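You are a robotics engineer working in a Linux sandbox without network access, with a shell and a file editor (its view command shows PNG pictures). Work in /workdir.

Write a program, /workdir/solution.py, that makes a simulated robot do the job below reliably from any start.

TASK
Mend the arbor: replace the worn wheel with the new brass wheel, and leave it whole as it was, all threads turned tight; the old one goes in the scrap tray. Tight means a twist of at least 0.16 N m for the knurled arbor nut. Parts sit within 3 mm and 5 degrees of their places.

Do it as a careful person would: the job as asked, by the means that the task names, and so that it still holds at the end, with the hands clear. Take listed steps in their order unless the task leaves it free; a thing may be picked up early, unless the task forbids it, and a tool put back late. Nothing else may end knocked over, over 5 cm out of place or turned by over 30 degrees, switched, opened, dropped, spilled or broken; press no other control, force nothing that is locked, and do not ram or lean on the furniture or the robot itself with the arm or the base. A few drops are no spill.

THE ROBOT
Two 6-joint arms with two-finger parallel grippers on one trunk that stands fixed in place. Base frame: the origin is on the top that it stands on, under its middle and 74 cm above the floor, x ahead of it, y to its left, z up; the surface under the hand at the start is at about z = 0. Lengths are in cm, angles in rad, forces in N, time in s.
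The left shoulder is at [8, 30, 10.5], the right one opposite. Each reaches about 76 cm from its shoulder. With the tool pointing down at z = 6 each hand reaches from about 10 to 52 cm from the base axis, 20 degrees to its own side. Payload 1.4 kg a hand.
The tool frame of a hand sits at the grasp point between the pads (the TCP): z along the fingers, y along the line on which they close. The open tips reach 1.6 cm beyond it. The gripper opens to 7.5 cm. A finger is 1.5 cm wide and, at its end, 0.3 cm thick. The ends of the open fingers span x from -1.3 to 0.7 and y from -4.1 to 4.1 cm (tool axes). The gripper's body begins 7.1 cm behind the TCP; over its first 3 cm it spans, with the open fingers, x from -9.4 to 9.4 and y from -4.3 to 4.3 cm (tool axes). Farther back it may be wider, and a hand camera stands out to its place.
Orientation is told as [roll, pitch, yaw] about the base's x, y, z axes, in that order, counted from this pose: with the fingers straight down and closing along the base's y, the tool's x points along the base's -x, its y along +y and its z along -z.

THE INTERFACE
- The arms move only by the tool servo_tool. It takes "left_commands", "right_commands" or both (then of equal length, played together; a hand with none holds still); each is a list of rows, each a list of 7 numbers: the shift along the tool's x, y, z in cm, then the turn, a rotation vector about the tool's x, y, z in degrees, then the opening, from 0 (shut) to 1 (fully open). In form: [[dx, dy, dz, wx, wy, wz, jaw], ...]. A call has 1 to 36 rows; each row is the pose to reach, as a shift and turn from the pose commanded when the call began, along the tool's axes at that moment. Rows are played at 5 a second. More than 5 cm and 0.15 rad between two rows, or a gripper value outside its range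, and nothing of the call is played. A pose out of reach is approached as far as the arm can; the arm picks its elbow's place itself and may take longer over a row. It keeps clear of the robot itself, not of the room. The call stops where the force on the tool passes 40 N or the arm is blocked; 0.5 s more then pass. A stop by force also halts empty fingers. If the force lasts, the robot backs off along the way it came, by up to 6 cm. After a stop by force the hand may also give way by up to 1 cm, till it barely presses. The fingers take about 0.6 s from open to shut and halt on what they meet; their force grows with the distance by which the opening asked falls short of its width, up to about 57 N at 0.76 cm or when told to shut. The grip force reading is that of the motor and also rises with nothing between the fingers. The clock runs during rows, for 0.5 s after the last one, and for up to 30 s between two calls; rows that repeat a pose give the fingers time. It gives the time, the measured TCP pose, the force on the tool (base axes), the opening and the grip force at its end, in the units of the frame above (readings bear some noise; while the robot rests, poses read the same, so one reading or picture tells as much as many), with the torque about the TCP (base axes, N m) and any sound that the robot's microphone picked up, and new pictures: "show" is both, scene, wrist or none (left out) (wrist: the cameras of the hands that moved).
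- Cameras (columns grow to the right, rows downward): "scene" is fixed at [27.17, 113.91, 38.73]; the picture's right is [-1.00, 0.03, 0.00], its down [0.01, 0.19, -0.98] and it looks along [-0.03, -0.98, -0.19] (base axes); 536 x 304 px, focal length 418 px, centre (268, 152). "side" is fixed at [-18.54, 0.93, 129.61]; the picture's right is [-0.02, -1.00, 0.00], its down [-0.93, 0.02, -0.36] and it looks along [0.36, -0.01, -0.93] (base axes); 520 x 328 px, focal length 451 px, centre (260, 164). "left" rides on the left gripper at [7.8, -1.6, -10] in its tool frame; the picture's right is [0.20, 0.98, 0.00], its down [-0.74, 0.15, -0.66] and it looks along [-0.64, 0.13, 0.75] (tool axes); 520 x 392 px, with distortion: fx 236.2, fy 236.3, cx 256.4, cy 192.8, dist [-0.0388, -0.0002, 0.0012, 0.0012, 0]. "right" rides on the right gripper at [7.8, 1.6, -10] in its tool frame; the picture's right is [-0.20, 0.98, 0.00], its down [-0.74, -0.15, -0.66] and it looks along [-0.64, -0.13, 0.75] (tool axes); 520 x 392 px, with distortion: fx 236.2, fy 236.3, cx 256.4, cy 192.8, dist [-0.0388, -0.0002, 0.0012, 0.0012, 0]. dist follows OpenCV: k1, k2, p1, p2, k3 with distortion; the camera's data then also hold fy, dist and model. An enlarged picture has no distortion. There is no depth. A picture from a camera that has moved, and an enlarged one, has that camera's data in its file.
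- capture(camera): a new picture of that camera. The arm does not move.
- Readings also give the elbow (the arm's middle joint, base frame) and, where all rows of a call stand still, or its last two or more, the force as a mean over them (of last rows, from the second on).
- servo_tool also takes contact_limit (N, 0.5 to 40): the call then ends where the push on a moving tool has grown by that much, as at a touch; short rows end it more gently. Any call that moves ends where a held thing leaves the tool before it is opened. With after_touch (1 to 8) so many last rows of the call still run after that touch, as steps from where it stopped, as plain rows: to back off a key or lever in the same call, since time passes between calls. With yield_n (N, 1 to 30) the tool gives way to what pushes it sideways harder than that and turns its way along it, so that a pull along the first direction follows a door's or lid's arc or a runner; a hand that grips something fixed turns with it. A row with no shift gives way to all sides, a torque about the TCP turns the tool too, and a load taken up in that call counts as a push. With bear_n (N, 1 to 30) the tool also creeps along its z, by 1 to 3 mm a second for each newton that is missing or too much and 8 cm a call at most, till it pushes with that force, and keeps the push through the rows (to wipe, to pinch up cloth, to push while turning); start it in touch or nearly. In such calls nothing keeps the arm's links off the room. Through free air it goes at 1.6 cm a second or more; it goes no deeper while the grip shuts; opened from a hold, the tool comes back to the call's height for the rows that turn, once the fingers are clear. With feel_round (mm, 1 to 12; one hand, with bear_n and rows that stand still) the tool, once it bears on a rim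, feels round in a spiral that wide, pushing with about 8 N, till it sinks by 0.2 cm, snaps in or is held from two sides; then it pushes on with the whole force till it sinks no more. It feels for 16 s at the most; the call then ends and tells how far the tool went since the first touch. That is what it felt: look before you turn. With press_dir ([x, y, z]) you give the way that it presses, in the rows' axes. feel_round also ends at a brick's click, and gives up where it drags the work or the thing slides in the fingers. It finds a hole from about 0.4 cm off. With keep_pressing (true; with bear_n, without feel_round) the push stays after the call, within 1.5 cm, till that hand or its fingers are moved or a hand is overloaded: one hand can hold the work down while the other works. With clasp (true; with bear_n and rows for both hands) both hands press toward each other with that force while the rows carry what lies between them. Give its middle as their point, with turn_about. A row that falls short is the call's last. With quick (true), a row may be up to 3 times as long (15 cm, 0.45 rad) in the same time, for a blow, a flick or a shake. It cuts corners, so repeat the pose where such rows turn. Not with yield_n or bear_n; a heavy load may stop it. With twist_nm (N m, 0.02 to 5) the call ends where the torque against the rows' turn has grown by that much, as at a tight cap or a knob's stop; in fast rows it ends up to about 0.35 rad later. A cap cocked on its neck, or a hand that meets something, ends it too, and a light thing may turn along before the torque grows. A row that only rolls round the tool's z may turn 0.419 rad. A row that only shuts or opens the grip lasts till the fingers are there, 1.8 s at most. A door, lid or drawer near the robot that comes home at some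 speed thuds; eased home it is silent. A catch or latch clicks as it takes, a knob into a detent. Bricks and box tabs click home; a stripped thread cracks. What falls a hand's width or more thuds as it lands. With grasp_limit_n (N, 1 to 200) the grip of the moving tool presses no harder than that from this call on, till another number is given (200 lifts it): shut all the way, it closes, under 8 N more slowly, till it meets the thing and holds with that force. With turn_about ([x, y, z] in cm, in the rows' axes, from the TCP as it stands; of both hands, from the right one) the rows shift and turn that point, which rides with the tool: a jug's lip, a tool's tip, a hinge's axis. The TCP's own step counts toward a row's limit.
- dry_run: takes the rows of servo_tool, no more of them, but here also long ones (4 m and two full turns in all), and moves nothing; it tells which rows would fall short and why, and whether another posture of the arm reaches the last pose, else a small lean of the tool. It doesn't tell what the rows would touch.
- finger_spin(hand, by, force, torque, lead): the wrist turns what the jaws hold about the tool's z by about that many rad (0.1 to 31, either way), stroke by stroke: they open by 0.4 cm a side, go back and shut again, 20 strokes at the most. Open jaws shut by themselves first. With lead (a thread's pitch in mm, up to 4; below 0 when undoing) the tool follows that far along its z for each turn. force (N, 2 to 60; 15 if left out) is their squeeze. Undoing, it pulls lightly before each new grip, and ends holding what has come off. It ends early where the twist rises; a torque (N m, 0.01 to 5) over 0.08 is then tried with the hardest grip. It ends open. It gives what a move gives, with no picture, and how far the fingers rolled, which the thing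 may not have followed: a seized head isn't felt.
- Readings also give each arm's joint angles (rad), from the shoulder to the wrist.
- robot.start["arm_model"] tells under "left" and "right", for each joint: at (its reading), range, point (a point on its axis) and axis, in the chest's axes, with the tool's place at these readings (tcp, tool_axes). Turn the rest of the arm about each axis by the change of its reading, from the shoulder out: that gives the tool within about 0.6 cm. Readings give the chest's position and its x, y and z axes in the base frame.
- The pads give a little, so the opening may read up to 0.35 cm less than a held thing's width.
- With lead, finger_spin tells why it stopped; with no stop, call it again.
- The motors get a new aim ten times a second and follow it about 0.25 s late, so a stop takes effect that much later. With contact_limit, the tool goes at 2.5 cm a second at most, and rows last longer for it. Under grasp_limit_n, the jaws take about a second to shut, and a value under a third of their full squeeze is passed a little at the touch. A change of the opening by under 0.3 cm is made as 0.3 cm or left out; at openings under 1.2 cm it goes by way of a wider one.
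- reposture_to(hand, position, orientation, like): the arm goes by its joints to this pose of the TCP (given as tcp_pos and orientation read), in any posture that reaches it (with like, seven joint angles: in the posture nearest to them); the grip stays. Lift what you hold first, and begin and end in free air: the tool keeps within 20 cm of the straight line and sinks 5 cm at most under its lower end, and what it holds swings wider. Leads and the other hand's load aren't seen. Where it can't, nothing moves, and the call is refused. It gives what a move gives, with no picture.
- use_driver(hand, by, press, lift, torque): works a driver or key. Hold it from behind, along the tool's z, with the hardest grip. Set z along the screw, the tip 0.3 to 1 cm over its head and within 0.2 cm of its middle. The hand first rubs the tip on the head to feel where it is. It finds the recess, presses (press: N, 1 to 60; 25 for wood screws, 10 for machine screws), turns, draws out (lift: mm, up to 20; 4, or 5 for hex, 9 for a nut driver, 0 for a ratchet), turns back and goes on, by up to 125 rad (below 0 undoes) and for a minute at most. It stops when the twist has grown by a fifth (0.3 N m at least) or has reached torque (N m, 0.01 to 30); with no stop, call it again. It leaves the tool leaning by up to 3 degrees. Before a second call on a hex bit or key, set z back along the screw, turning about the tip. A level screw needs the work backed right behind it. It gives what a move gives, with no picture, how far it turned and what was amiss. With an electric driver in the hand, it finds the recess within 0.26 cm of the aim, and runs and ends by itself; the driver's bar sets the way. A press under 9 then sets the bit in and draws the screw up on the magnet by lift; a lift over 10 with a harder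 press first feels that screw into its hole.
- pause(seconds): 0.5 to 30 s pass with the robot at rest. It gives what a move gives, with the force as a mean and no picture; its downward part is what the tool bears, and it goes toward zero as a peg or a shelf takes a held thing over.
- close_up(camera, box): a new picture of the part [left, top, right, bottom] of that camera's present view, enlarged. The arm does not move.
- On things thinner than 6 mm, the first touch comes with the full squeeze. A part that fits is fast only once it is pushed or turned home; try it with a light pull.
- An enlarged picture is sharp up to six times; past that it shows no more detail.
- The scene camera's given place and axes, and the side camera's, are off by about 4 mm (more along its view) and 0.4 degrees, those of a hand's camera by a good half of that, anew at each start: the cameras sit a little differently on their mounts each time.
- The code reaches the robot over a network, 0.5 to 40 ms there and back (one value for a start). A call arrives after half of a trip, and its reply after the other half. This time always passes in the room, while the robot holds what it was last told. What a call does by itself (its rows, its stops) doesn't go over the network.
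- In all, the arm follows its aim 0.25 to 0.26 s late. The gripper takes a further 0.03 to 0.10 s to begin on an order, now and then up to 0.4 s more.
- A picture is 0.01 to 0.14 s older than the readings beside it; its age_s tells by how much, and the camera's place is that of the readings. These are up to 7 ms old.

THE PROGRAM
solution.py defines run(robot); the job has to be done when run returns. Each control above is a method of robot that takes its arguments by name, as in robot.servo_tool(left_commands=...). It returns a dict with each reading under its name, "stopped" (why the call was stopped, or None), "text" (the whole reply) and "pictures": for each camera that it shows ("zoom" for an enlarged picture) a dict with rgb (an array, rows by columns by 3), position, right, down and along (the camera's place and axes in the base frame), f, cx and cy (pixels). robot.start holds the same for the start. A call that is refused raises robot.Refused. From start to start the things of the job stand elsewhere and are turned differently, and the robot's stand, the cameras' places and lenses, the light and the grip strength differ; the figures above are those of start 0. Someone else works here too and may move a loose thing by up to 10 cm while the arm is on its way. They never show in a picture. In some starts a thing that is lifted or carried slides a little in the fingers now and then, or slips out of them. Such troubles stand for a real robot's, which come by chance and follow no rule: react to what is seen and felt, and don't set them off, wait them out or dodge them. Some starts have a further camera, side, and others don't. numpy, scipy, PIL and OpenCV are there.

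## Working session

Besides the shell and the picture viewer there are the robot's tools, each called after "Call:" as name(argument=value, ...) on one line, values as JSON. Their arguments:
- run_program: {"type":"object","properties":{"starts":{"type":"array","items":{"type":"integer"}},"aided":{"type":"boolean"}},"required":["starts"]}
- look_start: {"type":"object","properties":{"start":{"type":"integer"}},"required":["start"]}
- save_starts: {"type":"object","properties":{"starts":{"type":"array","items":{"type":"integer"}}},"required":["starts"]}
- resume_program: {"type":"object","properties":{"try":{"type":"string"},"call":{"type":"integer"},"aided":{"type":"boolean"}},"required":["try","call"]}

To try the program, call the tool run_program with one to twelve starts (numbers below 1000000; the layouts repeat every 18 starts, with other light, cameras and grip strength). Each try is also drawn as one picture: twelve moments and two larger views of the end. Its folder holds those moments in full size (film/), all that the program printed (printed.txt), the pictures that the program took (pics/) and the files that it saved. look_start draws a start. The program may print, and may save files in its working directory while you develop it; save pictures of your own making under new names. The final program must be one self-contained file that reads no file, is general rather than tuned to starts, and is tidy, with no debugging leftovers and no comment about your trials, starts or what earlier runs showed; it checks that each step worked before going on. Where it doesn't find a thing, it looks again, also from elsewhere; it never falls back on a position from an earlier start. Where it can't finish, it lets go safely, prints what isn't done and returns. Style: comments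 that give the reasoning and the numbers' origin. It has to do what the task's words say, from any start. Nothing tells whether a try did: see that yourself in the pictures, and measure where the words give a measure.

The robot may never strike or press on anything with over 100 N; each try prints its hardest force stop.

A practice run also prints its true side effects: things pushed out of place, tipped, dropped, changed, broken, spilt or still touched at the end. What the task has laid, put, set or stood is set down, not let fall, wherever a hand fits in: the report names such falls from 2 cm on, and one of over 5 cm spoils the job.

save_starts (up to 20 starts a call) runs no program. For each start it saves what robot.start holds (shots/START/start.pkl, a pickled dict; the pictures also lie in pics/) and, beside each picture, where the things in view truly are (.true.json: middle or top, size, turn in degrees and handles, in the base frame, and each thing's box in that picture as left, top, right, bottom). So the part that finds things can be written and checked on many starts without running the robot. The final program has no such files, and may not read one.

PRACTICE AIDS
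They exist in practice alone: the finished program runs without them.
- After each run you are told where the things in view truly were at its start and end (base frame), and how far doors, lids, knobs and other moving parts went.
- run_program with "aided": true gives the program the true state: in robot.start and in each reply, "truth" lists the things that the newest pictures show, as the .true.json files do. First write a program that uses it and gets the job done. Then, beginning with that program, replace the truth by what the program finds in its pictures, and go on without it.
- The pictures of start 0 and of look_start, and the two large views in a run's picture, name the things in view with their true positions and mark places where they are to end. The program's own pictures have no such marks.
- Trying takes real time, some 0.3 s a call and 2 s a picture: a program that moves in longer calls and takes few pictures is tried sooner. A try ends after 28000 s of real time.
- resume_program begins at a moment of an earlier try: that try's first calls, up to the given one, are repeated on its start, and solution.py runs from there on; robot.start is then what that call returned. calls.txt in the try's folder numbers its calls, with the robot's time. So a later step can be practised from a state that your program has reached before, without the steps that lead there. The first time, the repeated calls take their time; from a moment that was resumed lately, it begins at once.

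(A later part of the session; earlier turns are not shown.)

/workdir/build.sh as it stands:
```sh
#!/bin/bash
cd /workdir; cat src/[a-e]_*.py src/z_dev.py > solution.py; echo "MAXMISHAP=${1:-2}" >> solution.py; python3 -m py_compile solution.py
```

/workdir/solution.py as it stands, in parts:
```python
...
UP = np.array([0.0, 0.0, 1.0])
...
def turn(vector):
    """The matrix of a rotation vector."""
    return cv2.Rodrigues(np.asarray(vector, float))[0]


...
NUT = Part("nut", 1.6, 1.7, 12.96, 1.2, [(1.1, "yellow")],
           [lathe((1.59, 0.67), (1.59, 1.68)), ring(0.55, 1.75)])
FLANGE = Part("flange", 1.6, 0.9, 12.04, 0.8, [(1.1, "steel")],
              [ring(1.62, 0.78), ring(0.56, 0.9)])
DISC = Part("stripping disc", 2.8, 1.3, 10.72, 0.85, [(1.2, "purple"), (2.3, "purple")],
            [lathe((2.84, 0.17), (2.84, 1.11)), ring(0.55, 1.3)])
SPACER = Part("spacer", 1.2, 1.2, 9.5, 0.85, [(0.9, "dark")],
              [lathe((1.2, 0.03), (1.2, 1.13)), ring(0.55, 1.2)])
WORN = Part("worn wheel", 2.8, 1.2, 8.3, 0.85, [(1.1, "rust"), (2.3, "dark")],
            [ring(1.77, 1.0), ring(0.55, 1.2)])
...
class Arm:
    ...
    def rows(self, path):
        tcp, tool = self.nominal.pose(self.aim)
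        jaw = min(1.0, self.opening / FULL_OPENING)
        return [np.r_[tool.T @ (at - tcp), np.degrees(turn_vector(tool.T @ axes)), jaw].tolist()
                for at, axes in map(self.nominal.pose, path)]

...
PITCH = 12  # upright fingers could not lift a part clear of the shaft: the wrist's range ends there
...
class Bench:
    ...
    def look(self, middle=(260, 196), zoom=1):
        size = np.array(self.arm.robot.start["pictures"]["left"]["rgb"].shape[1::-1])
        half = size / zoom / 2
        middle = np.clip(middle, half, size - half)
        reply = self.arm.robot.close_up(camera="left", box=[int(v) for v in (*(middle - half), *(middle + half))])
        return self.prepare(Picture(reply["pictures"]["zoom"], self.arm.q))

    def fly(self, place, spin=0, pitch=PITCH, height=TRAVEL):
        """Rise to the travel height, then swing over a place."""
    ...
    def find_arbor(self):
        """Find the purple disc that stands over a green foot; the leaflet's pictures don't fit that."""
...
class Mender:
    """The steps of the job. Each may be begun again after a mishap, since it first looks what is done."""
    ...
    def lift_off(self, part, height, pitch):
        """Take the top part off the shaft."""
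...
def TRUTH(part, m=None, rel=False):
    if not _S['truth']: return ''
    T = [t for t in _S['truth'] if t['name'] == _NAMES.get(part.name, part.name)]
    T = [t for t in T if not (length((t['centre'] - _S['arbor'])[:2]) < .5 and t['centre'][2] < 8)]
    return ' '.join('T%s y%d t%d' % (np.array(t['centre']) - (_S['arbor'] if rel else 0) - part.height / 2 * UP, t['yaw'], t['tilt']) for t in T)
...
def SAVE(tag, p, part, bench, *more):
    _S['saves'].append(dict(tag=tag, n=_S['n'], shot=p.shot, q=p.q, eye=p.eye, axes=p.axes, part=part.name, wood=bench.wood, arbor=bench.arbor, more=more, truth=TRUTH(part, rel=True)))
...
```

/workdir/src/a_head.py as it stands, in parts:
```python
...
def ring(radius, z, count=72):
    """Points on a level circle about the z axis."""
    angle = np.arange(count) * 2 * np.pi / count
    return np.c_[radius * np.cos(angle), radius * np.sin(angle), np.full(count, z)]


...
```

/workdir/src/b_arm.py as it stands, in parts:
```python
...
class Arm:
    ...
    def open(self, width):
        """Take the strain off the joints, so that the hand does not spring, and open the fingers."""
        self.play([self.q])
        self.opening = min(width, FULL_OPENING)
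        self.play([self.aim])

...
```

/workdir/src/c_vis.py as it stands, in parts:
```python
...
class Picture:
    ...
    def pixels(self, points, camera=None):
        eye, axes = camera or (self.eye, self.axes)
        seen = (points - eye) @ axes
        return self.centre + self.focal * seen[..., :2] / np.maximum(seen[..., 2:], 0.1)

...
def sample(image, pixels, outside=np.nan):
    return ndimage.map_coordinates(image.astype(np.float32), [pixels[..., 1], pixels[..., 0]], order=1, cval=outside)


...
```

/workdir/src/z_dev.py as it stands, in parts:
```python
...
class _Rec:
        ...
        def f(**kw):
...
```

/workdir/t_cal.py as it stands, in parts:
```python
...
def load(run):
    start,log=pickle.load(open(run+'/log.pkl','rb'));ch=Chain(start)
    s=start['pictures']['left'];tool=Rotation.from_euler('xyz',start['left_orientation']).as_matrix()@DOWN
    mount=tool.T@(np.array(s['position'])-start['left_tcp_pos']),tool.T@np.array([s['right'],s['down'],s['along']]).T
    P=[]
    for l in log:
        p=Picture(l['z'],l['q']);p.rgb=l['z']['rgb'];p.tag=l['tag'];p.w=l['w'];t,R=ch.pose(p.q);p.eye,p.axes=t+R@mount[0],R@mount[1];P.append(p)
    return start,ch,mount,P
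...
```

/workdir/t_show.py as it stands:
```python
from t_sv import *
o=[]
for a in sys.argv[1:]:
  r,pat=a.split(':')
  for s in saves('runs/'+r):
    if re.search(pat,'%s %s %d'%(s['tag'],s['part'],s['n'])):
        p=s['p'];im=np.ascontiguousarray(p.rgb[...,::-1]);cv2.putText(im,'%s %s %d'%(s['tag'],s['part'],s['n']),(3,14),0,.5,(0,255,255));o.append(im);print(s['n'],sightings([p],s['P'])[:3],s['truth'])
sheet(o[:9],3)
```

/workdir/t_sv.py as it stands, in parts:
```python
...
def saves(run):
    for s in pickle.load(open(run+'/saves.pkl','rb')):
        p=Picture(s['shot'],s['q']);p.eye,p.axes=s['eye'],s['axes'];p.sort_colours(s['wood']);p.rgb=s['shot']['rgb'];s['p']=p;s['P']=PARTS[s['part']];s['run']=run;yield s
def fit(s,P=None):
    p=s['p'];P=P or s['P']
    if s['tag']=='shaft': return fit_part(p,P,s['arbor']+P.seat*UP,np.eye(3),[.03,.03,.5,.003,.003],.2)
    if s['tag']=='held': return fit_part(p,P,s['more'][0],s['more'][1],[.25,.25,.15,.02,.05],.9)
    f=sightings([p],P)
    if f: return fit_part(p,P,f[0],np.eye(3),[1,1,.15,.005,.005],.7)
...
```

View /workdir/view/m.png

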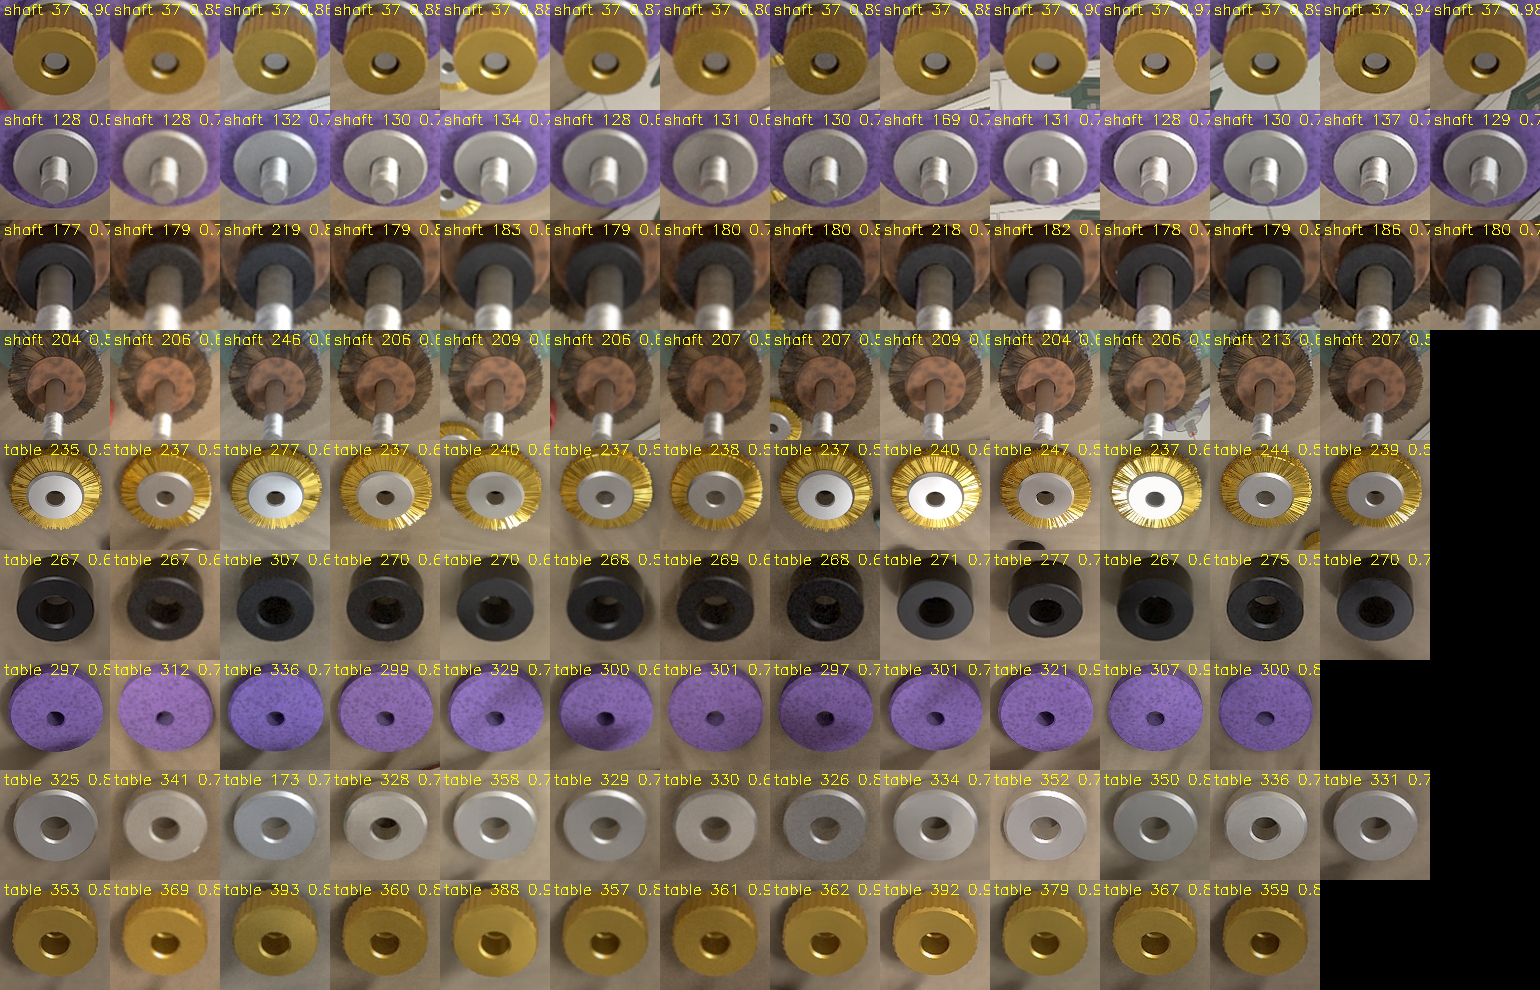

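```bash
cd /workdir && cat > t_st.py <<'EOF'
from t_sv import *
# colour statistics of each part's face
R={}
for r in sorted(glob.glob('runs/01[79]_*')):
  seen=set()
  for s in saves(r):
    k=s['tag']+' '+s['part']
    if k in seen or s['tag']=='tray':continue
    seen.add(k);f=fit(s);p=s['p'];P=s['P']
    if not f:continue
    red,blue=p.red-s['wood'][0],p.blue-s['wood'][1];w=(abs(red)<.065)&(abs(blue)<.1);light=p.light-np.percentile(p.light[w],60)
    for rad,c in P.pattern:
        u=p.pixels(f[0]+ring(rad,P.height));R.setdefault(k+' '+c,[]).append([np.nanmedian(sample(a,u)) for a in (red,blue,light)])
for k,v in sorted(R.items(),key=lambda kv:kv[0].split()[1]):print(k.ljust(28),*['%5.2f..%5.2f |'%(a,b) for a,b in zip(np.min(v,0),np.max(v,0))])
for s in saves('runs/019_start17'):
    if s['n'] in (363,387):
        p=s['p'];red,blue=p.red-s['wood'][0],p.blue-s['wood'][1];w=(abs(red)<.065)&(abs(blue)<.1);light=p.light-np.percentile(p.light[w],60)
        for u in ([(235,280),(285,270),(260,233),(185,330)] if s['n']==363 else [(220,250),(280,245),(250,200),(120,280)]):print(u,p.rgb[u[1],u[0]],[round(float(a[u[1],u[0]]),2) for a in (red,blue,light)])
EOF
python3 t_st.py; python3 -c "
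import pickle,glob
print([[round(float(x),2) for x in pickle.load(open(r+'/saves.pkl','rb'))[0]['wood']] for r in glob.glob('runs/01[79]_*')])"
```

```text
table brass wheel steel      -0.16..-0.07 |  0.15.. 0.22 | -0.13.. 0.82 |
table brass wheel yellow      0.03.. 0.15 | -0.85..-0.60 | -0.54.. 0.24 |
held brass wheel steel       -0.09..-0.07 |  0.14.. 0.18 | -0.38..-0.14 |
held brass wheel yellow       0.10.. 0.14 | -0.73..-0.59 | -0.85..-0.57 |
shaft brass wheel steel      -0.11..-0.09 |  0.16.. 0.18 | -0.02.. 0.09 |
shaft brass wheel yellow      0.12.. 0.16 | -0.85..-0.78 | -0.42..-0.31 |
shaft flange steel           -0.10..-0.09 |  0.16.. 0.18 | -0.14..-0.04 |
table flange steel           -0.11..-0.09 |  0.16.. 0.19 | -0.18.. 0.09 |
held flange steel            -0.09..-0.07 |  0.14.. 0.18 | -0.44..-0.23 |
shaft nut yellow              0.13.. 0.15 | -0.72..-0.69 | -0.65..-0.47 |
table nut yellow              0.12.. 0.14 | -0.72..-0.68 | -0.64..-0.41 |
held nut yellow               0.13.. 0.15 | -0.70..-0.68 | -0.87..-0.69 |
shaft spacer dark            -0.12..-0.10 |  0.19.. 0.23 | -1.27..-1.13 |
table spacer dark            -0.14..-0.09 |  0.20.. 0.25 | -1.46..-0.84 |
held spacer dark             -0.11..-0.07 |  0.19.. 0.22 | -1.70..-1.52 |
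shaft stripping disc purple   0.13.. 0.16 |  0.85.. 0.87 | -0.24..-0.01 |
table stripping disc purple   0.14.. 0.16 |  0.81.. 0.89 | -0.34.. 0.04 |
held stripping disc purple    0.13.. 0.16 |  0.81.. 0.85 | -0.55..-0.19 |
shaft worn wheel rust         0.22.. 0.25 | -0.10..-0.08 | -0.52..-0.35 |
shaft worn wheel dark         0.09.. 0.10 | -0.06..-0.04 | -0.90..-0.77 |
(235, 280) [236 236 214] [-0.18, 0.13, 0.87]
(285, 270) [232 237 242] [-0.19, 0.24, 0.9]
(260, 233) [67 41  4] [0.24, -0.97, -0.9]
(185, 330) [84 82 86] [-0.15, 0.25, -0.06]
(220, 250) [215 219 220] [-0.19, 0.23, 0.89]
(280, 245) [216 219 158] [-0.18, -0.09, 0.78]
(250, 200) [59 36  4] [0.25, -0.84, -0.95]
(120, 280) [77 74 76] [-0.15, 0.24, -0.07]
[[0.17, -0.23], [0.16, -0.21], [0.16, -0.22], [0.15, -0.2], [0.14, -0.22], [0.12, -0.21], [0.09, -0.15], [0.21, -0.29], [0.17, -0.27], [0.19, -0.27], [0.16, -0.22], [0.12, -0.23], [0.15, -0.24], [0.16, -0.24]]
```

```bash
cd /workdir && cat > src/x1.py <<'EOF'
def _run(robot):
    m=Mender(robot);a=m.arm;b=m.bench;b.find_arbor();rs=np.random.RandomState(int(abs(b.arbor[0])*1e4))
    for P in (NUT,FLANGE,DISC,SPACER,WORN):
        try:
            m.lift_off(P,P.seat,PITCH);r=rs.uniform(.3,5);an=rs.uniform(0,6.28);u=turn(an*UP)[:,0]
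            if u@(b.arbor-b.foot)>8:u=-u
            b.fly(b.arbor+r*u);a.opening=a.width+1;robot.servo_tool(left_commands=a.rows([a.aim]));robot.pause(seconds=4)
            b.fly(b.arbor,rs.uniform(-60,60));a.open(7.5);SAVE('drop',b.look(),P,b);T=TRUTH(P,rel=True)
            if not T:robot.capture(camera='scene');T=TRUTH(P,rel=True)
            print(P.name[:4],(r*u)[:2].round(1),T)
        except Exception as e:print(P.name,e);return
EOF
./build.sh && cat src/x1.py >> solution.py
```

```text
(no output)
```

Call:
run_program(starts=[0,1,3,4,5,6,7,8], aided=true)

```text
start 0: the program ran to its end; ended at 386 s after 190 calls; force stops 0; side effects: ab worn wheel was dropped, not set down; picture: runs/020_start0/film.png
truly, at the start (base frame, cm): steel wire wheel middle [26.5, 5.0, 6.5], turned -90.0 degrees; arbor spacer middle [26.5, 5.0, 7.7], turned -90.0 degrees; brass wheel middle [26.8, 19.8, 0.6], turned 10.0 degrees; stripping disc middle [26.5, 5.0, 11.4], turned -90.0 degrees; arbor flange middle [26.5, 5.0, 12.5], turned -90.0 degrees; knurled arbor nut middle [26.5, 5.0, 13.8], turned -90.0 degrees; worn wheel middle [26.5, 5.0, 8.9], turned -90.0 degrees; scrap top [31.8, -14.0, 0.4], turned -107.0 degrees; pedal body middle [35.5, 30.5, 3.9], turned -90.0 degrees; pedal dust cap middle [27.5, 28.2, 1.1], turned -90.0 degrees; knurled axle nut middle [27.5, 34.5, 0.6], turned -90.0 degrees; scrap tray middle [31.8, -14.0, 1.4], turned -107.0 degrees; small green bearing middle [21.0, 34.5, 1.7], turned -90.0 degrees; large red bearing middle [21.0, 40.0, 1.7], turned -90.0 degrees; pedal reflector middle [21.0, 45.6, 3.7], turned -90.0 degrees; pedal leaflet middle [57.4, 51.0, 13.3], turned -90.0 degrees
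truly, at the end (base frame, cm): steel wire wheel middle [26.5, 5.0, 6.5], turned -90.0 degrees; arbor spacer middle [26.5, 5.0, 7.7], turned -89.0 degrees; brass wheel middle [26.8, 19.8, 0.6], turned 9.0 degrees; arbor spacer middle [21.4, 4.8, 1.0], turned -41.0 degrees; stripping disc middle [19.8, 31.0, 1.0], turned 16.0 degrees; arbor flange middle [17.5, 6.4, 0.5], turned -95.0 degrees; knurled arbor nut middle [23.1, 17.2, 0.9], turned 168.0 degrees; worn wheel middle [17.3, 16.3, 0.6], turned 154.0 degrees; scrap top [31.8, -14.0, 0.4], turned -107.0 degrees; scrap tray middle [31.8, -14.0, 1.4], turned -107.0 degrees; arbor leaflet middle [53.7, 1.6, 13.3], turned -94.0 degrees; pedal dust cap middle [27.5, 28.2, 1.1], turned -90.0 degrees; pedal body middle [35.5, 30.5, 3.9], turned -90.0 degrees; small green bearing middle [21.1, 34.6, 1.7], turned -92.0 degrees; knurled axle nut middle [27.5, 34.5, 0.6], turned -90.0 degrees; large red bearing middle [21.0, 40.0, 1.7], turned -90.0 degrees
nut [-0.1  2.5] T[-3.4  12.2   0.05] y168 t0
flan [-1.2 -0.1] T[-9.    1.4   0.05] y-95 t180
stri [-0.8  0.9] T[-6.7  26.    0.35] y16 t173
spac [-3.4  3.2] T[-5.1 -0.2  0.4] y-41 t23
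worn [-2.3  2.6] T[-9.2 11.3  0. ] y154 t180

start 1: the program ran to its end; ended at 380 s after 189 calls; force stops 0; side effects: ab worn wheel was dropped, not set down; picture: runs/020_start1/film.png
truly, at the start (base frame, cm): steel wire wheel middle [26.5, 5.0, 6.5], turned -90.0 degrees; brass wheel middle [26.5, 19.4, 0.6], turned -34.0 degrees; stripping disc middle [26.5, 5.0, 11.4], turned -90.0 degrees; arbor flange middle [26.5, 5.0, 12.5], turned -90.0 degrees; knurled arbor nut middle [26.5, 5.0, 13.8], turned -90.0 degrees; worn wheel middle [26.5, 5.0, 8.9], turned -90.0 degrees; scrap top [24.9, -9.5, 0.4], turned -86.0 degrees; pedal body middle [35.5, 30.5, 3.9], turned -90.0 degrees; pedal dust cap middle [27.5, 28.2, 1.1], turned -90.0 degrees; knurled axle nut middle [27.5, 34.5, 0.6], turned -90.0 degrees; small green bearing middle [21.0, 34.5, 1.7], turned -90.0 degrees; large red bearing middle [21.0, 40.0, 1.7], turned -90.0 degrees; pedal reflector middle [21.0, 45.6, 3.7], turned -90.0 degrees; scrap tray middle [24.9, -9.5, 1.4], turned -86.0 degrees; pedal leaflet middle [57.4, 51.0, 13.3], turned -90.0 degrees; pedal reflector middle [21.0, 49.2, 3.7], turned -90.0 degrees
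truly, at the end (base frame, cm): steel wire wheel middle [26.5, 5.0, 6.5], turned -90.0 degrees; arbor spacer middle [26.5, 5.0, 7.7], turned -90.0 degrees; brass wheel middle [26.5, 19.4, 0.6], turned -34.0 degrees; arbor spacer middle [10.5, 1.3, 0.6], turned -88.0 degrees; stripping disc middle [7.4, -1.2, 0.7], turned 129.0 degrees; arbor flange middle [27.1, 11.9, 0.9], turned -69.0 degrees; knurled arbor nut middle [12.5, -4.5, 0.9], turned 121.0 degrees; worn wheel middle [35.1, 18.1, 0.6], turned -153.0 degrees; scrap top [24.9, -10.9, 0.4], turned -76.0 degrees; scrap tray middle [24.9, -10.9, 1.4], turned -76.0 degrees; pedal dust cap middle [27.5, 28.2, 1.1], turned -90.0 degrees; arbor leaflet middle [54.8, -1.1, 13.3], turned -90.0 degrees; pedal body middle [35.5, 30.5, 3.9], turned -90.0 degrees; small green bearing middle [21.0, 34.5, 1.7], turned -90.0 degrees; knurled axle nut middle [27.5, 34.5, 0.6], turned -90.0 degrees; large red bearing middle [21.0, 40.0, 1.7], turned -90.0 degrees
nut [-1.  -0.7] T[-14.    -9.5    0.05] y121 t0
flan [0.6 4. ] T[0.6  6.9  0.45] y-69 t17
stri [-3.3 -2.6] T[-19.2   -5.8    1.55] y117 t42
spac [-2.6 -1. ] T[-16.   -3.7   0. ] y-88 t180
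worn [0.4 0.6] T[ 8.6 13.1  0. ] y-153 t0

start 3: the program ran to its end; ended at 412 s after 227 calls; force stops 0; side effects: ab worn wheel was dropped, not set down; picture: runs/020_start3/film.png
truly, at the start (base frame, cm): steel wire wheel middle [31.5, 5.0, 6.5], turned -90.0 degrees; brass wheel middle [10.9, 1.5, 0.6], turned 103.0 degrees; stripping disc middle [31.5, 5.0, 11.4], turned -90.0 degrees; arbor flange middle [31.5, 5.0, 12.5], turned -90.0 degrees; knurled arbor nut middle [31.5, 5.0, 13.8], turned -90.0 degrees; worn wheel middle [31.5, 5.0, 8.9], turned -90.0 degrees; scrap top [35.1, -16.5, 0.4], turned -67.0 degrees; pedal body middle [40.5, 30.5, 3.9], turned -90.0 degrees; pedal dust cap middle [32.5, 28.2, 1.1], turned -90.0 degrees; knurled axle nut middle [32.5, 34.5, 0.6], turned -90.0 degrees; small green bearing middle [26.0, 34.5, 1.7], turned -90.0 degrees; scrap tray middle [35.1, -16.5, 1.4], turned -67.0 degrees; large red bearing middle [26.0, 40.0, 1.7], turned -90.0 degrees; pedal reflector middle [26.0, 45.6, 3.7], turned -90.0 degrees; pedal reflector middle [26.0, 49.2, 3.7], turned -90.0 degrees; pedal parts board middle [26.0, 51.0, 1.2], turned -90.0 degrees
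truly, at the end (base frame, cm): 
nut [-3.3  1.7] T[-13.8    8.4    0.05] y169 t178
flan [-1.7 -0.7] T[ 0.    0.   12.05] y-90 t0
stri [-0.4  1.7] T[ 0.    0.   10.75] y-90 t0
spac [0.  4.7] 
worn [0.  1.2] T[0.  0.  8.3] y-90 t0

start 4: the program ran to its end; ended at 381 s after 192 calls; force stops 0; side effects: pd cap was pushed out of place; pd nut was pushed out of place; ab worn wheel was dropped, not set down; picture: runs/020_start4/film.png
truly, at the start (base frame, cm): steel wire wheel middle [31.5, 10.0, 6.5], turned -90.0 degrees; brass wheel middle [24.6, 17.9, 0.6], turned -31.0 degrees; stripping disc middle [31.5, 10.0, 11.4], turned -90.0 degrees; arbor flange middle [31.5, 10.0, 12.5], turned -90.0 degrees; knurled arbor nut middle [31.5, 10.0, 13.8], turned -90.0 degrees; worn wheel middle [31.5, 10.0, 8.9], turned -90.0 degrees; scrap top [20.7, -6.7, 0.4], turned -59.0 degrees; pedal body middle [40.5, 35.5, 3.9], turned -90.0 degrees; pedal dust cap middle [32.5, 33.2, 1.1], turned -90.0 degrees; knurled axle nut middle [32.5, 39.5, 0.6], turned -90.0 degrees; small green bearing middle [26.0, 39.5, 1.7], turned -90.0 degrees; large red bearing middle [26.0, 45.0, 1.7], turned -90.0 degrees; pedal reflector middle [26.0, 50.6, 3.7], turned -90.0 degrees; arbor leaflet middle [51.8, 2.6, 13.3], turned -107.0 degrees; scrap tray middle [20.7, -6.7, 1.4], turned -59.0 degrees; pedal parts board middle [26.0, 56.0, 1.2], turned -90.0 degrees
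truly, at the end (base frame, cm): steel wire wheel middle [31.5, 10.0, 6.5], turned -90.0 degrees; arbor spacer middle [31.5, 10.0, 7.7], turned -90.0 degrees; brass wheel middle [24.4, 20.2, 0.6], turned -47.0 degrees; arbor spacer middle [18.9, 9.9, 1.2], turned 147.0 degrees; stripping disc middle [18.2, 14.7, 0.7], turned -56.0 degrees; arbor flange middle [29.5, 19.3, 0.5], turned -61.0 degrees; knurled arbor nut middle [19.3, 7.1, 0.9], turned -131.0 degrees; worn wheel middle [33.2, 32.5, 0.6], turned 19.0 degrees; scrap top [20.7, -6.7, 0.4], turned -59.0 degrees; arbor leaflet middle [51.8, 2.6, 13.3], turned -107.0 degrees; scrap tray middle [20.7, -6.7, 1.4], turned -59.0 degrees; pedal body middle [40.5, 35.5, 3.9], turned -90.0 degrees; pedal dust cap middle [29.6, 38.5, 1.1], turned 127.0 degrees; small green bearing middle [26.0, 39.5, 1.7], turned -90.0 degrees; knurled axle nut middle [32.3, 41.0, 0.6], turned -152.0 degrees; large red bearing middle [26.0, 45.0, 1.7], turned -90.0 degrees
nut [-1.8  0.9] T[-12.1   -2.9    0.05] y-131 t0
flan [-0.9  1.6] T[-2.    9.3   0.05] y-61 t0
stri [-1.2  0.3] T[-13.3    4.7    0.05] y-56 t0
spac [-1.9 -1. ] T[-12.6  -0.1   0.6] y147 t90
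worn [0.2 3.8] T[ 1.7 22.5  0. ] y19 t180

start 5: the program ran to its end; ended at 374 s after 191 calls; force stops 0; side effects: ab worn wheel was dropped, not set down; picture: runs/020_start5/film.png
truly, at the start (base frame, cm): steel wire wheel middle [31.5, 5.0, 6.5], turned -90.0 degrees; brass wheel middle [30.8, 18.0, 0.6], turned -129.0 degrees; stripping disc middle [31.5, 5.0, 11.4], turned -90.0 degrees; arbor flange middle [31.5, 5.0, 12.5], turned -90.0 degrees; knurled arbor nut middle [31.5, 5.0, 13.8], turned -90.0 degrees; worn wheel middle [31.5, 5.0, 8.9], turned -90.0 degrees; scrap top [32.4, -15.1, 0.4], turned -116.0 degrees; pedal body middle [40.5, 30.5, 3.9], turned -90.0 degrees; pedal dust cap middle [32.5, 28.2, 1.1], turned -90.0 degrees; knurled axle nut middle [32.5, 34.5, 0.6], turned -90.0 degrees; small green bearing middle [26.0, 34.5, 1.7], turned -90.0 degrees; scrap tray middle [32.4, -15.1, 1.4], turned -116.0 degrees; large red bearing middle [26.0, 40.0, 1.7], turned -90.0 degrees; pedal reflector middle [26.0, 45.6, 3.7], turned -90.0 degrees; pedal reflector middle [26.0, 49.2, 3.7], turned -90.0 degrees; pedal parts board middle [26.0, 51.0, 1.2], turned -90.0 degrees
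truly, at the end (base frame, cm): steel wire wheel middle [31.5, 5.0, 6.5], turned -90.0 degrees; arbor spacer middle [31.5, 5.0, 7.7], turned -90.0 degrees; brass wheel middle [30.8, 18.0, 0.6], turned -129.0 degrees; arbor spacer middle [15.0, 2.0, 0.6], turned 143.0 degrees; stripping disc middle [10.0, -17.4, 2.7], turned -112.0 degrees; arbor flange middle [30.8, 24.4, 0.5], turned -165.0 degrees; knurled arbor nut middle [12.5, -0.4, 0.9], turned -123.0 degrees; worn wheel middle [14.9, 4.3, 1.4], turned -97.0 degrees; scrap top [32.4, -15.1, 0.4], turned -116.0 degrees; scrap tray middle [32.4, -15.1, 1.4], turned -116.0 degrees; pedal dust cap middle [32.5, 28.2, 1.1], turned -90.0 degrees; arbor leaflet middle [59.3, 6.2, 13.3], turned -98.0 degrees; pedal body middle [40.5, 30.5, 3.9], turned -90.0 degrees; small green bearing middle [26.0, 34.5, 1.7], turned -90.0 degrees; knurled axle nut middle [32.5, 34.5, 0.6], turned -90.0 degrees; large red bearing middle [26.0, 40.0, 1.7], turned -90.0 degrees
nut [-2.2 -0.5] T[-2.1  -0.6  16.15] y25 t1
flan [-2.   3.8] T[ 0.    0.   12.05] y-90 t0
stri [-1.7  1.9] T[ 0.    0.   10.75] y-90 t0
spac [-3.  -2.2] T[-16.5  -3.    0. ] y143 t0
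worn [-0.8 -0.3] T[-16.6  -0.7   0.8] y-97 t20

start 6: the program ran to its end; ended at 377 s after 191 calls; force stops 0; side effects: ab spacer on the floor; ab flange on the floor; ab worn wheel on the floor; ab worn wheel was dropped, not set down; picture: runs/020_start6/film.png
truly, at the start (base frame, cm): steel wire wheel middle [31.5, 5.0, 6.5], turned -90.0 degrees; arbor spacer middle [31.5, 5.0, 7.7], turned -90.0 degrees; brass wheel middle [21.3, 13.3, 0.6], turned 124.0 degrees; stripping disc middle [31.5, 5.0, 11.4], turned -90.0 degrees; arbor flange middle [31.5, 5.0, 12.5], turned -90.0 degrees; knurled arbor nut middle [31.5, 5.0, 13.8], turned -90.0 degrees; worn wheel middle [31.5, 5.0, 8.9], turned -90.0 degrees; scrap top [33.5, -16.2, 0.4], turned -90.0 degrees; pedal body middle [40.5, 30.5, 3.9], turned -90.0 degrees; pedal dust cap middle [32.5, 28.2, 1.1], turned -90.0 degrees; knurled axle nut middle [32.5, 34.5, 0.6], turned -90.0 degrees; small green bearing middle [26.0, 34.5, 1.7], turned -90.0 degrees; scrap tray middle [33.5, -16.2, 1.4], turned -90.0 degrees; large red bearing middle [26.0, 40.0, 1.7], turned -90.0 degrees; pedal reflector middle [26.0, 45.6, 3.7], turned -90.0 degrees; pedal reflector middle [26.0, 49.2, 3.7], turned -90.0 degrees
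truly, at the end (base frame, cm): 
nut [-2.3  1.4] T[-2.3   1.6  16.05] y34 t1
flan [-1.4  2.8] T[ 0.    0.   12.05] y-90 t0
stri [0.2 0.7] T[ 0.    0.   10.75] y-90 t0
spac [-2.6  2.2] 
worn [-4.1  1.1] T[0.  0.  8.3] y-90 t0

start 7: the program ran to its end; ended at 379 s after 192 calls; force stops 0; side effects: ab worn wheel was dropped, not set down; picture: runs/020_start7/film.png
truly, at the start (base frame, cm): steel wire wheel middle [31.5, 10.0, 6.5], turned -90.0 degrees; brass wheel middle [22.9, 29.0, 0.6], turned -26.0 degrees; stripping disc middle [31.5, 10.0, 11.4], turned -90.0 degrees; arbor flange middle [31.5, 10.0, 12.5], turned -90.0 degrees; knurled arbor nut middle [31.5, 10.0, 13.8], turned -90.0 degrees; worn wheel middle [31.5, 10.0, 8.9], turned -90.0 degrees; scrap top [21.9, -6.5, 0.4], turned -89.0 degrees; pedal body middle [40.5, 35.5, 3.9], turned -90.0 degrees; pedal dust cap middle [32.5, 33.2, 1.1], turned -90.0 degrees; knurled axle nut middle [32.5, 39.5, 0.6], turned -90.0 degrees; small green bearing middle [26.0, 39.5, 1.7], turned -90.0 degrees; large red bearing middle [26.0, 45.0, 1.7], turned -90.0 degrees; pedal reflector middle [26.0, 50.6, 3.7], turned -90.0 degrees; arbor leaflet middle [51.0, -2.9, 13.3], turned -77.0 degrees; pedal reflector middle [26.0, 54.2, 3.7], turned -90.0 degrees; scrap tray middle [21.9, -6.5, 1.4], turned -89.0 degrees
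truly, at the end (base frame, cm): steel wire wheel middle [31.5, 10.0, 6.5], turned -90.0 degrees; arbor spacer middle [31.5, 10.0, 7.7], turned -90.0 degrees; brass wheel middle [22.8, 29.0, 0.6], turned -27.0 degrees; arbor spacer middle [16.7, 15.3, 0.6], turned -111.0 degrees; stripping disc middle [27.9, 26.3, 0.7], turned -72.0 degrees; arbor flange middle [25.5, 14.3, 0.5], turned -98.0 degrees; knurled arbor nut middle [13.2, 25.8, 0.9], turned 84.0 degrees; worn wheel middle [34.1, 24.2, 0.6], turned -14.0 degrees; scrap top [21.9, -6.5, 0.4], turned -89.0 degrees; arbor leaflet middle [51.0, -2.9, 13.3], turned -77.0 degrees; scrap tray middle [21.9, -6.5, 1.4], turned -89.0 degrees; pedal dust cap middle [32.5, 33.2, 1.1], turned -90.0 degrees; pedal body middle [40.5, 35.5, 3.9], turned -90.0 degrees; small green bearing middle [26.0, 39.5, 1.7], turned -90.0 degrees; knurled axle nut middle [32.5, 39.5, 0.6], turned -90.0 degrees; large red bearing middle [26.0, 45.0, 1.7], turned -90.0 degrees
nut [-1.2  1.2] T[-18.3   15.8    0.05] y84 t180
flan [-0.4  0.2] T[-6.    4.3   0.05] y-98 t0
stri [-2.9  3. ] T[-3.6  16.3   0.05] y-72 t180
spac [-0.7  0.1] T[-14.8   5.3   0. ] y-111 t0
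worn [0.5 0.9] T[ 2.6 14.2  0. ] y-14 t0

start 8: the program ran to its end; ended at 392 s after 199 calls; force stops 0; side effects: ab spacer on the floor; ab worn wheel was dropped, not set down; picture: runs/020_start8/film.png
truly, at the start (base frame, cm): arbor flange middle [31.5, 5.0, 5.5], turned -90.0 degrees; steel wire wheel middle [31.5, 5.0, 6.5], turned -90.0 degrees; arbor spacer middle [31.5, 5.0, 7.7], turned -90.0 degrees; brass wheel middle [14.6, 3.8, 0.6], turned 102.0 degrees; arbor spacer middle [31.5, 5.0, 10.1], turned -90.0 degrees; stripping disc middle [31.5, 5.0, 11.4], turned -90.0 degrees; arbor flange middle [31.5, 5.0, 12.5], turned -90.0 degrees; knurled arbor nut middle [31.5, 5.0, 13.8], turned -90.0 degrees; worn wheel middle [31.5, 5.0, 8.9], turned -90.0 degrees; scrap top [22.7, -11.5, 0.4], turned -57.0 degrees; pedal body middle [40.5, 30.5, 3.9], turned -90.0 degrees; pedal dust cap middle [32.5, 28.2, 1.1], turned -90.0 degrees; knurled axle nut middle [32.5, 34.5, 0.6], turned -90.0 degrees; small green bearing middle [26.0, 34.5, 1.7], turned -90.0 degrees; large red bearing middle [26.0, 40.0, 1.7], turned -90.0 degrees; scrap tray middle [22.7, -11.5, 1.4], turned -57.0 degrees
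truly, at the end (base frame, cm): arbor flange middle [31.5, 5.0, 5.5], turned -90.0 degrees; steel wire wheel middle [31.5, 5.0, 6.5], turned -90.0 degrees; arbor spacer middle [31.5, 5.0, 7.7], turned -90.0 degrees; brass wheel middle [14.6, 3.8, 0.6], turned 102.0 degrees; arbor spacer middle [-167.0, -47.6, -72.8], turned -137.0 degrees; stripping disc middle [41.9, 14.0, 0.7], turned -56.0 degrees; arbor flange middle [10.2, -5.1, 0.5], turned 130.0 degrees; knurled arbor nut middle [26.3, 17.1, 0.9], turned 139.0 degrees; worn wheel middle [33.6, 20.7, 0.6], turned -89.0 degrees; scrap top [22.7, -11.5, 0.4], turned -57.0 degrees; scrap tray middle [22.7, -11.5, 1.4], turned -57.0 degrees; pedal dust cap middle [32.5, 28.2, 1.1], turned -90.0 degrees; arbor leaflet middle [58.7, 0.1, 13.3], turned -78.0 degrees; pedal body middle [40.5, 30.5, 3.9], turned -90.0 degrees; small green bearing middle [26.0, 34.5, 1.7], turned -90.0 degrees; knurled axle nut middle [32.5, 34.5, 0.6], turned -90.0 degrees
nut [-1.4  2.6] T[-5.2  12.1   0.05] y139 t0
flan [-2.4 -3.2] T[-21.3  -10.1    0.05] y130 t180
stri [2.3 1.5] T[10.4   9.    0.05] y-56 t0
spac [-1.9  3.5] T[-128.6   25.9  -73.4] y48 t90
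worn [0.2 0.3] T[ 2.1 15.7  0. ] y-89 t0
```

```bash
cd /workdir && python3 t_show.py '020_start5:drop (nut|fl|st)' '020_start3:drop (nut|sp)' '020_start4:drop sp' '020_start0:drop sp' '020_start1:drop (fl|st)' >/dev/null
```

```text
(no output)
```

View /workdir/view/m.png

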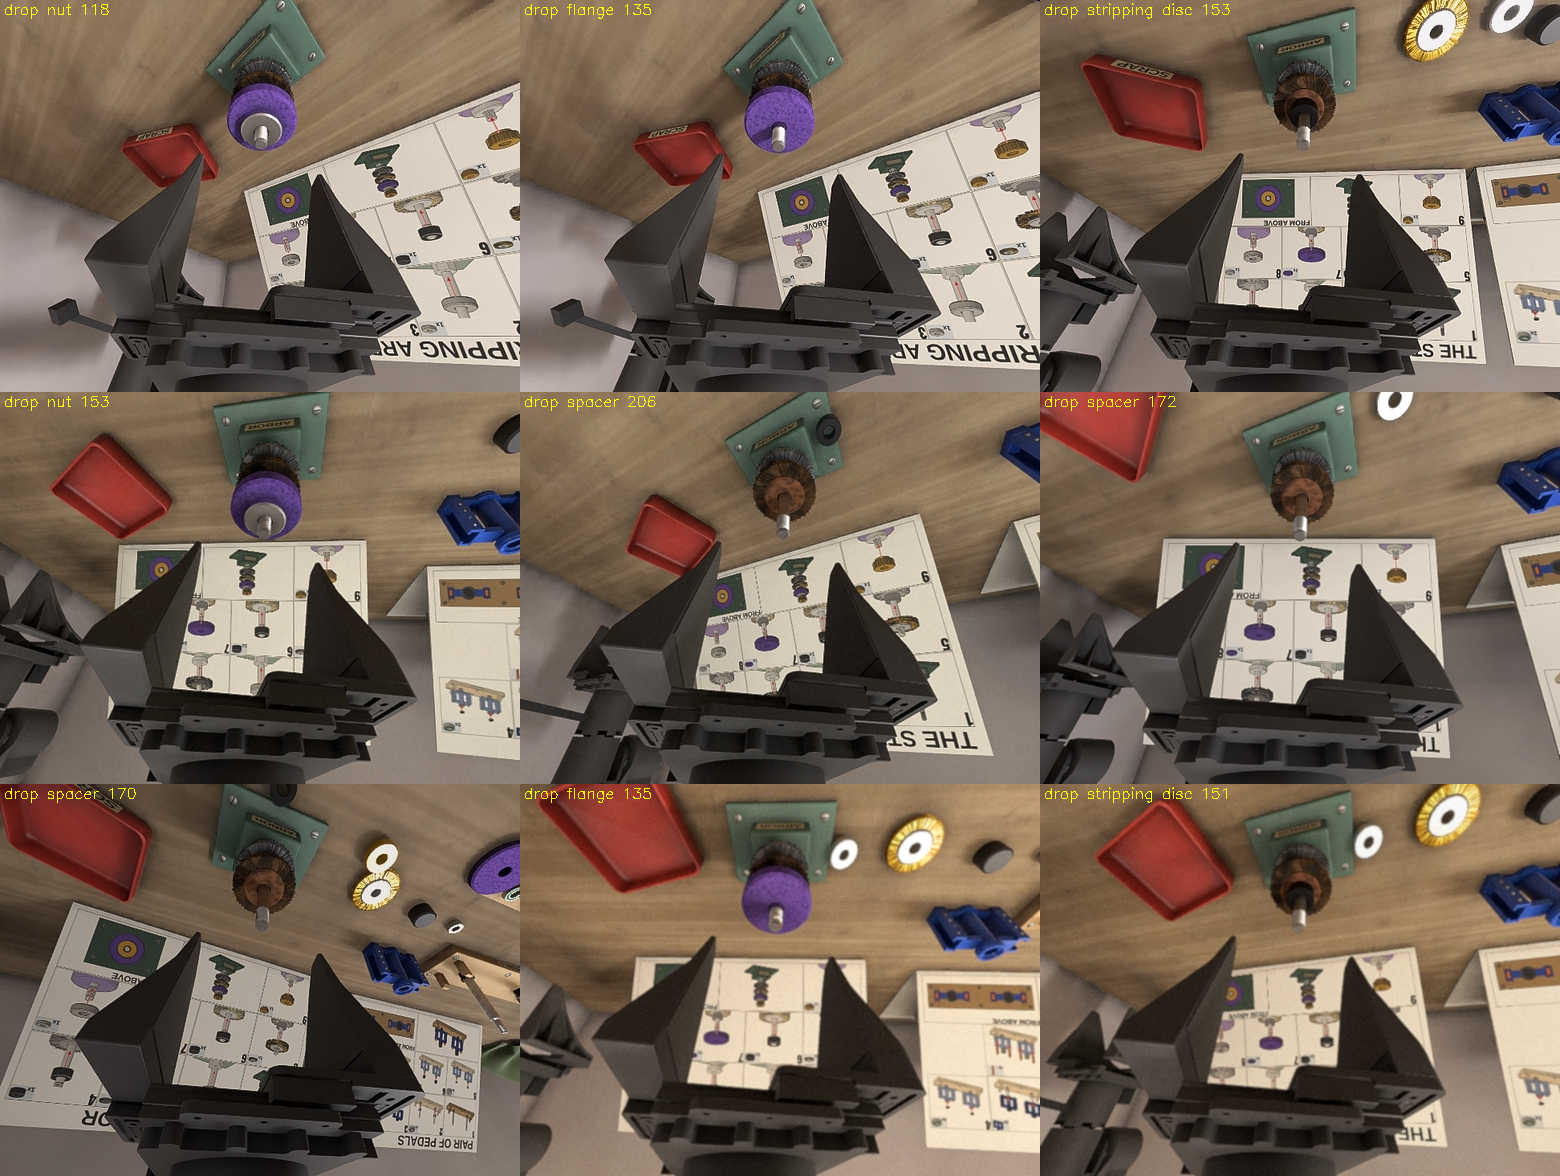

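```bash
cd /workdir && grep -E "spot|attitude" runs/019_start7/log.txt | cut -c1-100; awk '{ if (match($0,/F\[[^]]*\]/)) { s=substr($0,RSTART+2,RLENGTH-3); split(s,a," "); if (a[1]*a[1]+a[2]*a[2]>48) print } }' runs/019_start7/trace.txt | cut -c1-170 | head; ls runs/019_start7/film; for d in runs/019*; do echo $d $(grep -E "spot" $d/log.txt | sed 's/.*spot//' | tr -s ' ' | tr '\n' ';'); done
```

```text
115/255s   spot [20.   5.5  0. ] 0 3.1 172
139/289s   spot [30.5 22.   0. ] 0 3.1 146
164/326s   spot [33.5 -2.   0. ] 40 4.6 65
191/367s   spot [38. 22.  0.] 0 4.2 133
231/426s   attitude [23.   29.    0.85] 90 12 2.1
262/475s   attitude [38.   22.    0.85] 15 12 0.7
292/516s   attitude [33.5  -2.    0.85] 15 12 1.3
316/541s   attitude [33.75 -9.5   0.85] 0 12 1.5
345/582s   attitude [30.5 22.   0.8] -30 12 0.6
374/620s   attitude [20.   5.5  1.2] 0 12 0.4
232 429.5 glide<line<fly g[22.07 -6.41 17.51] cmd-g[ 0.22  0.13 -0.27] lag[ -3  14 -11  13   6  -7] F[-3.6  6.  -4.4] T0.00 w6.43 [-15.  15.]
325 556.1 settle<pick_up<mount g[34.39 -9.61  1.19] cmd-g[ 0.27 -0.37 -0.36] lag[ -2  11  -6 -16  -6  -5] F[-5.3  5.8 -0.9] T0.00 w7.51 [ 0. 12.]
327 559.3 glide<line<pick_up g[34.17 -9.68  3.09] cmd-g[-0.05  0.13 -0.53] lag[  3  17 -11  11   9  -9] F[-4.8  8.  -2.1] T0.04 w5.47 [-0. 12.]
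00_0s.png
01_34s.png
02_71s.png
03_114s.png
04_143s.png
05_214s.png
06_274s.png
07_378s.png
08_467s.png
09_647s.png
10_765s.png
11_879s.png
runs/019_start10 [18.5 5.5 0. ] 0 3.2 215; [30.5 22. 0. ] 0 3.4 172; [20. -3.5 0. ] 0 4.5 84; [18.5 13. 0. ] -40 4.2 135;
runs/019_start11 [32. 22. 0.] 0 3.4 190; [20. 5.5 0. ] 0 3.5 152; [30.5 -3.5 0. ] 0 3.9 73; [39.5 19. 0. ] 0 3.9 143;
runs/019_start12 [14. 2.5 0. ] 0 3.3 134; [15.5 -5. 0. ] 0 4.2 94; [29. 17.5 0. ] 0 4.1 30; [14. 10. 0.] -40 4.4 70;
runs/019_start16 [15.5 1. 0. ] 0 3.3 135; [29. 17.5 0. ] 0 3.5 104; [15.5 10. 0. ] -40 4.2 29; [12.5 -5. 0. ] 0 4.8 82;
runs/019_start17 [30.5 22. 0. ] 0 3.2 208; [20. 4. 0.] 0 3.2 174; [39.5 20.5 0. ] 0 4.1 86; [30.5 -3.5 0. ] 0 4.0 126;
runs/019_start3 [21.5 -0.5 0. ] 0 3.1 178; [32. 17.5 0. ] 0 3.4 152; [27.5 -6.5 0. ] 0 3.5 55; [23. 11.5 0. ] -40 3.8 128;
runs/019_start4 [20. 4. 0.] 0 3.4 150; [32. 22. 0.] 0 3.5 127; [30.5 -3.5 0. ] 0 4.5 37; [18.5 11.5 0. ] -40 4.4 115;
runs/019_start5 [18.5 2.5 0. ] 0 3.1 218; [21.5 13. 0. ] -40 3.7 178; [23. -5. 0.] 40 3.7 116; [36.5 16. 0. ] 0 4.4 176;
runs/019_start7 [20. 5.5 0. ] 0 3.1 172; [30.5 22. 0. ] 0 3.1 146; [33.5 -2. 0. ] 40 4.6 65; [38. 22. 0.] 0 4.2 133;
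runs/019_start8 [20. -0.5 0. ] 0 3.2 127; [30.5 17.5 0. ] 0 3.5 123; [20. 10. 0.] -40 3.7 31; [23. 16. 0.] -40 4.4 94;
runs/019_start9 [14. 2.5 0. ] 0 3.1 94; [26. 17.5 0. ] -40 4.0 68; [ 6.5 -9.5 0. ] 0 7.2 17; [32. 20.5 0. ] 40 5.2 51;
```

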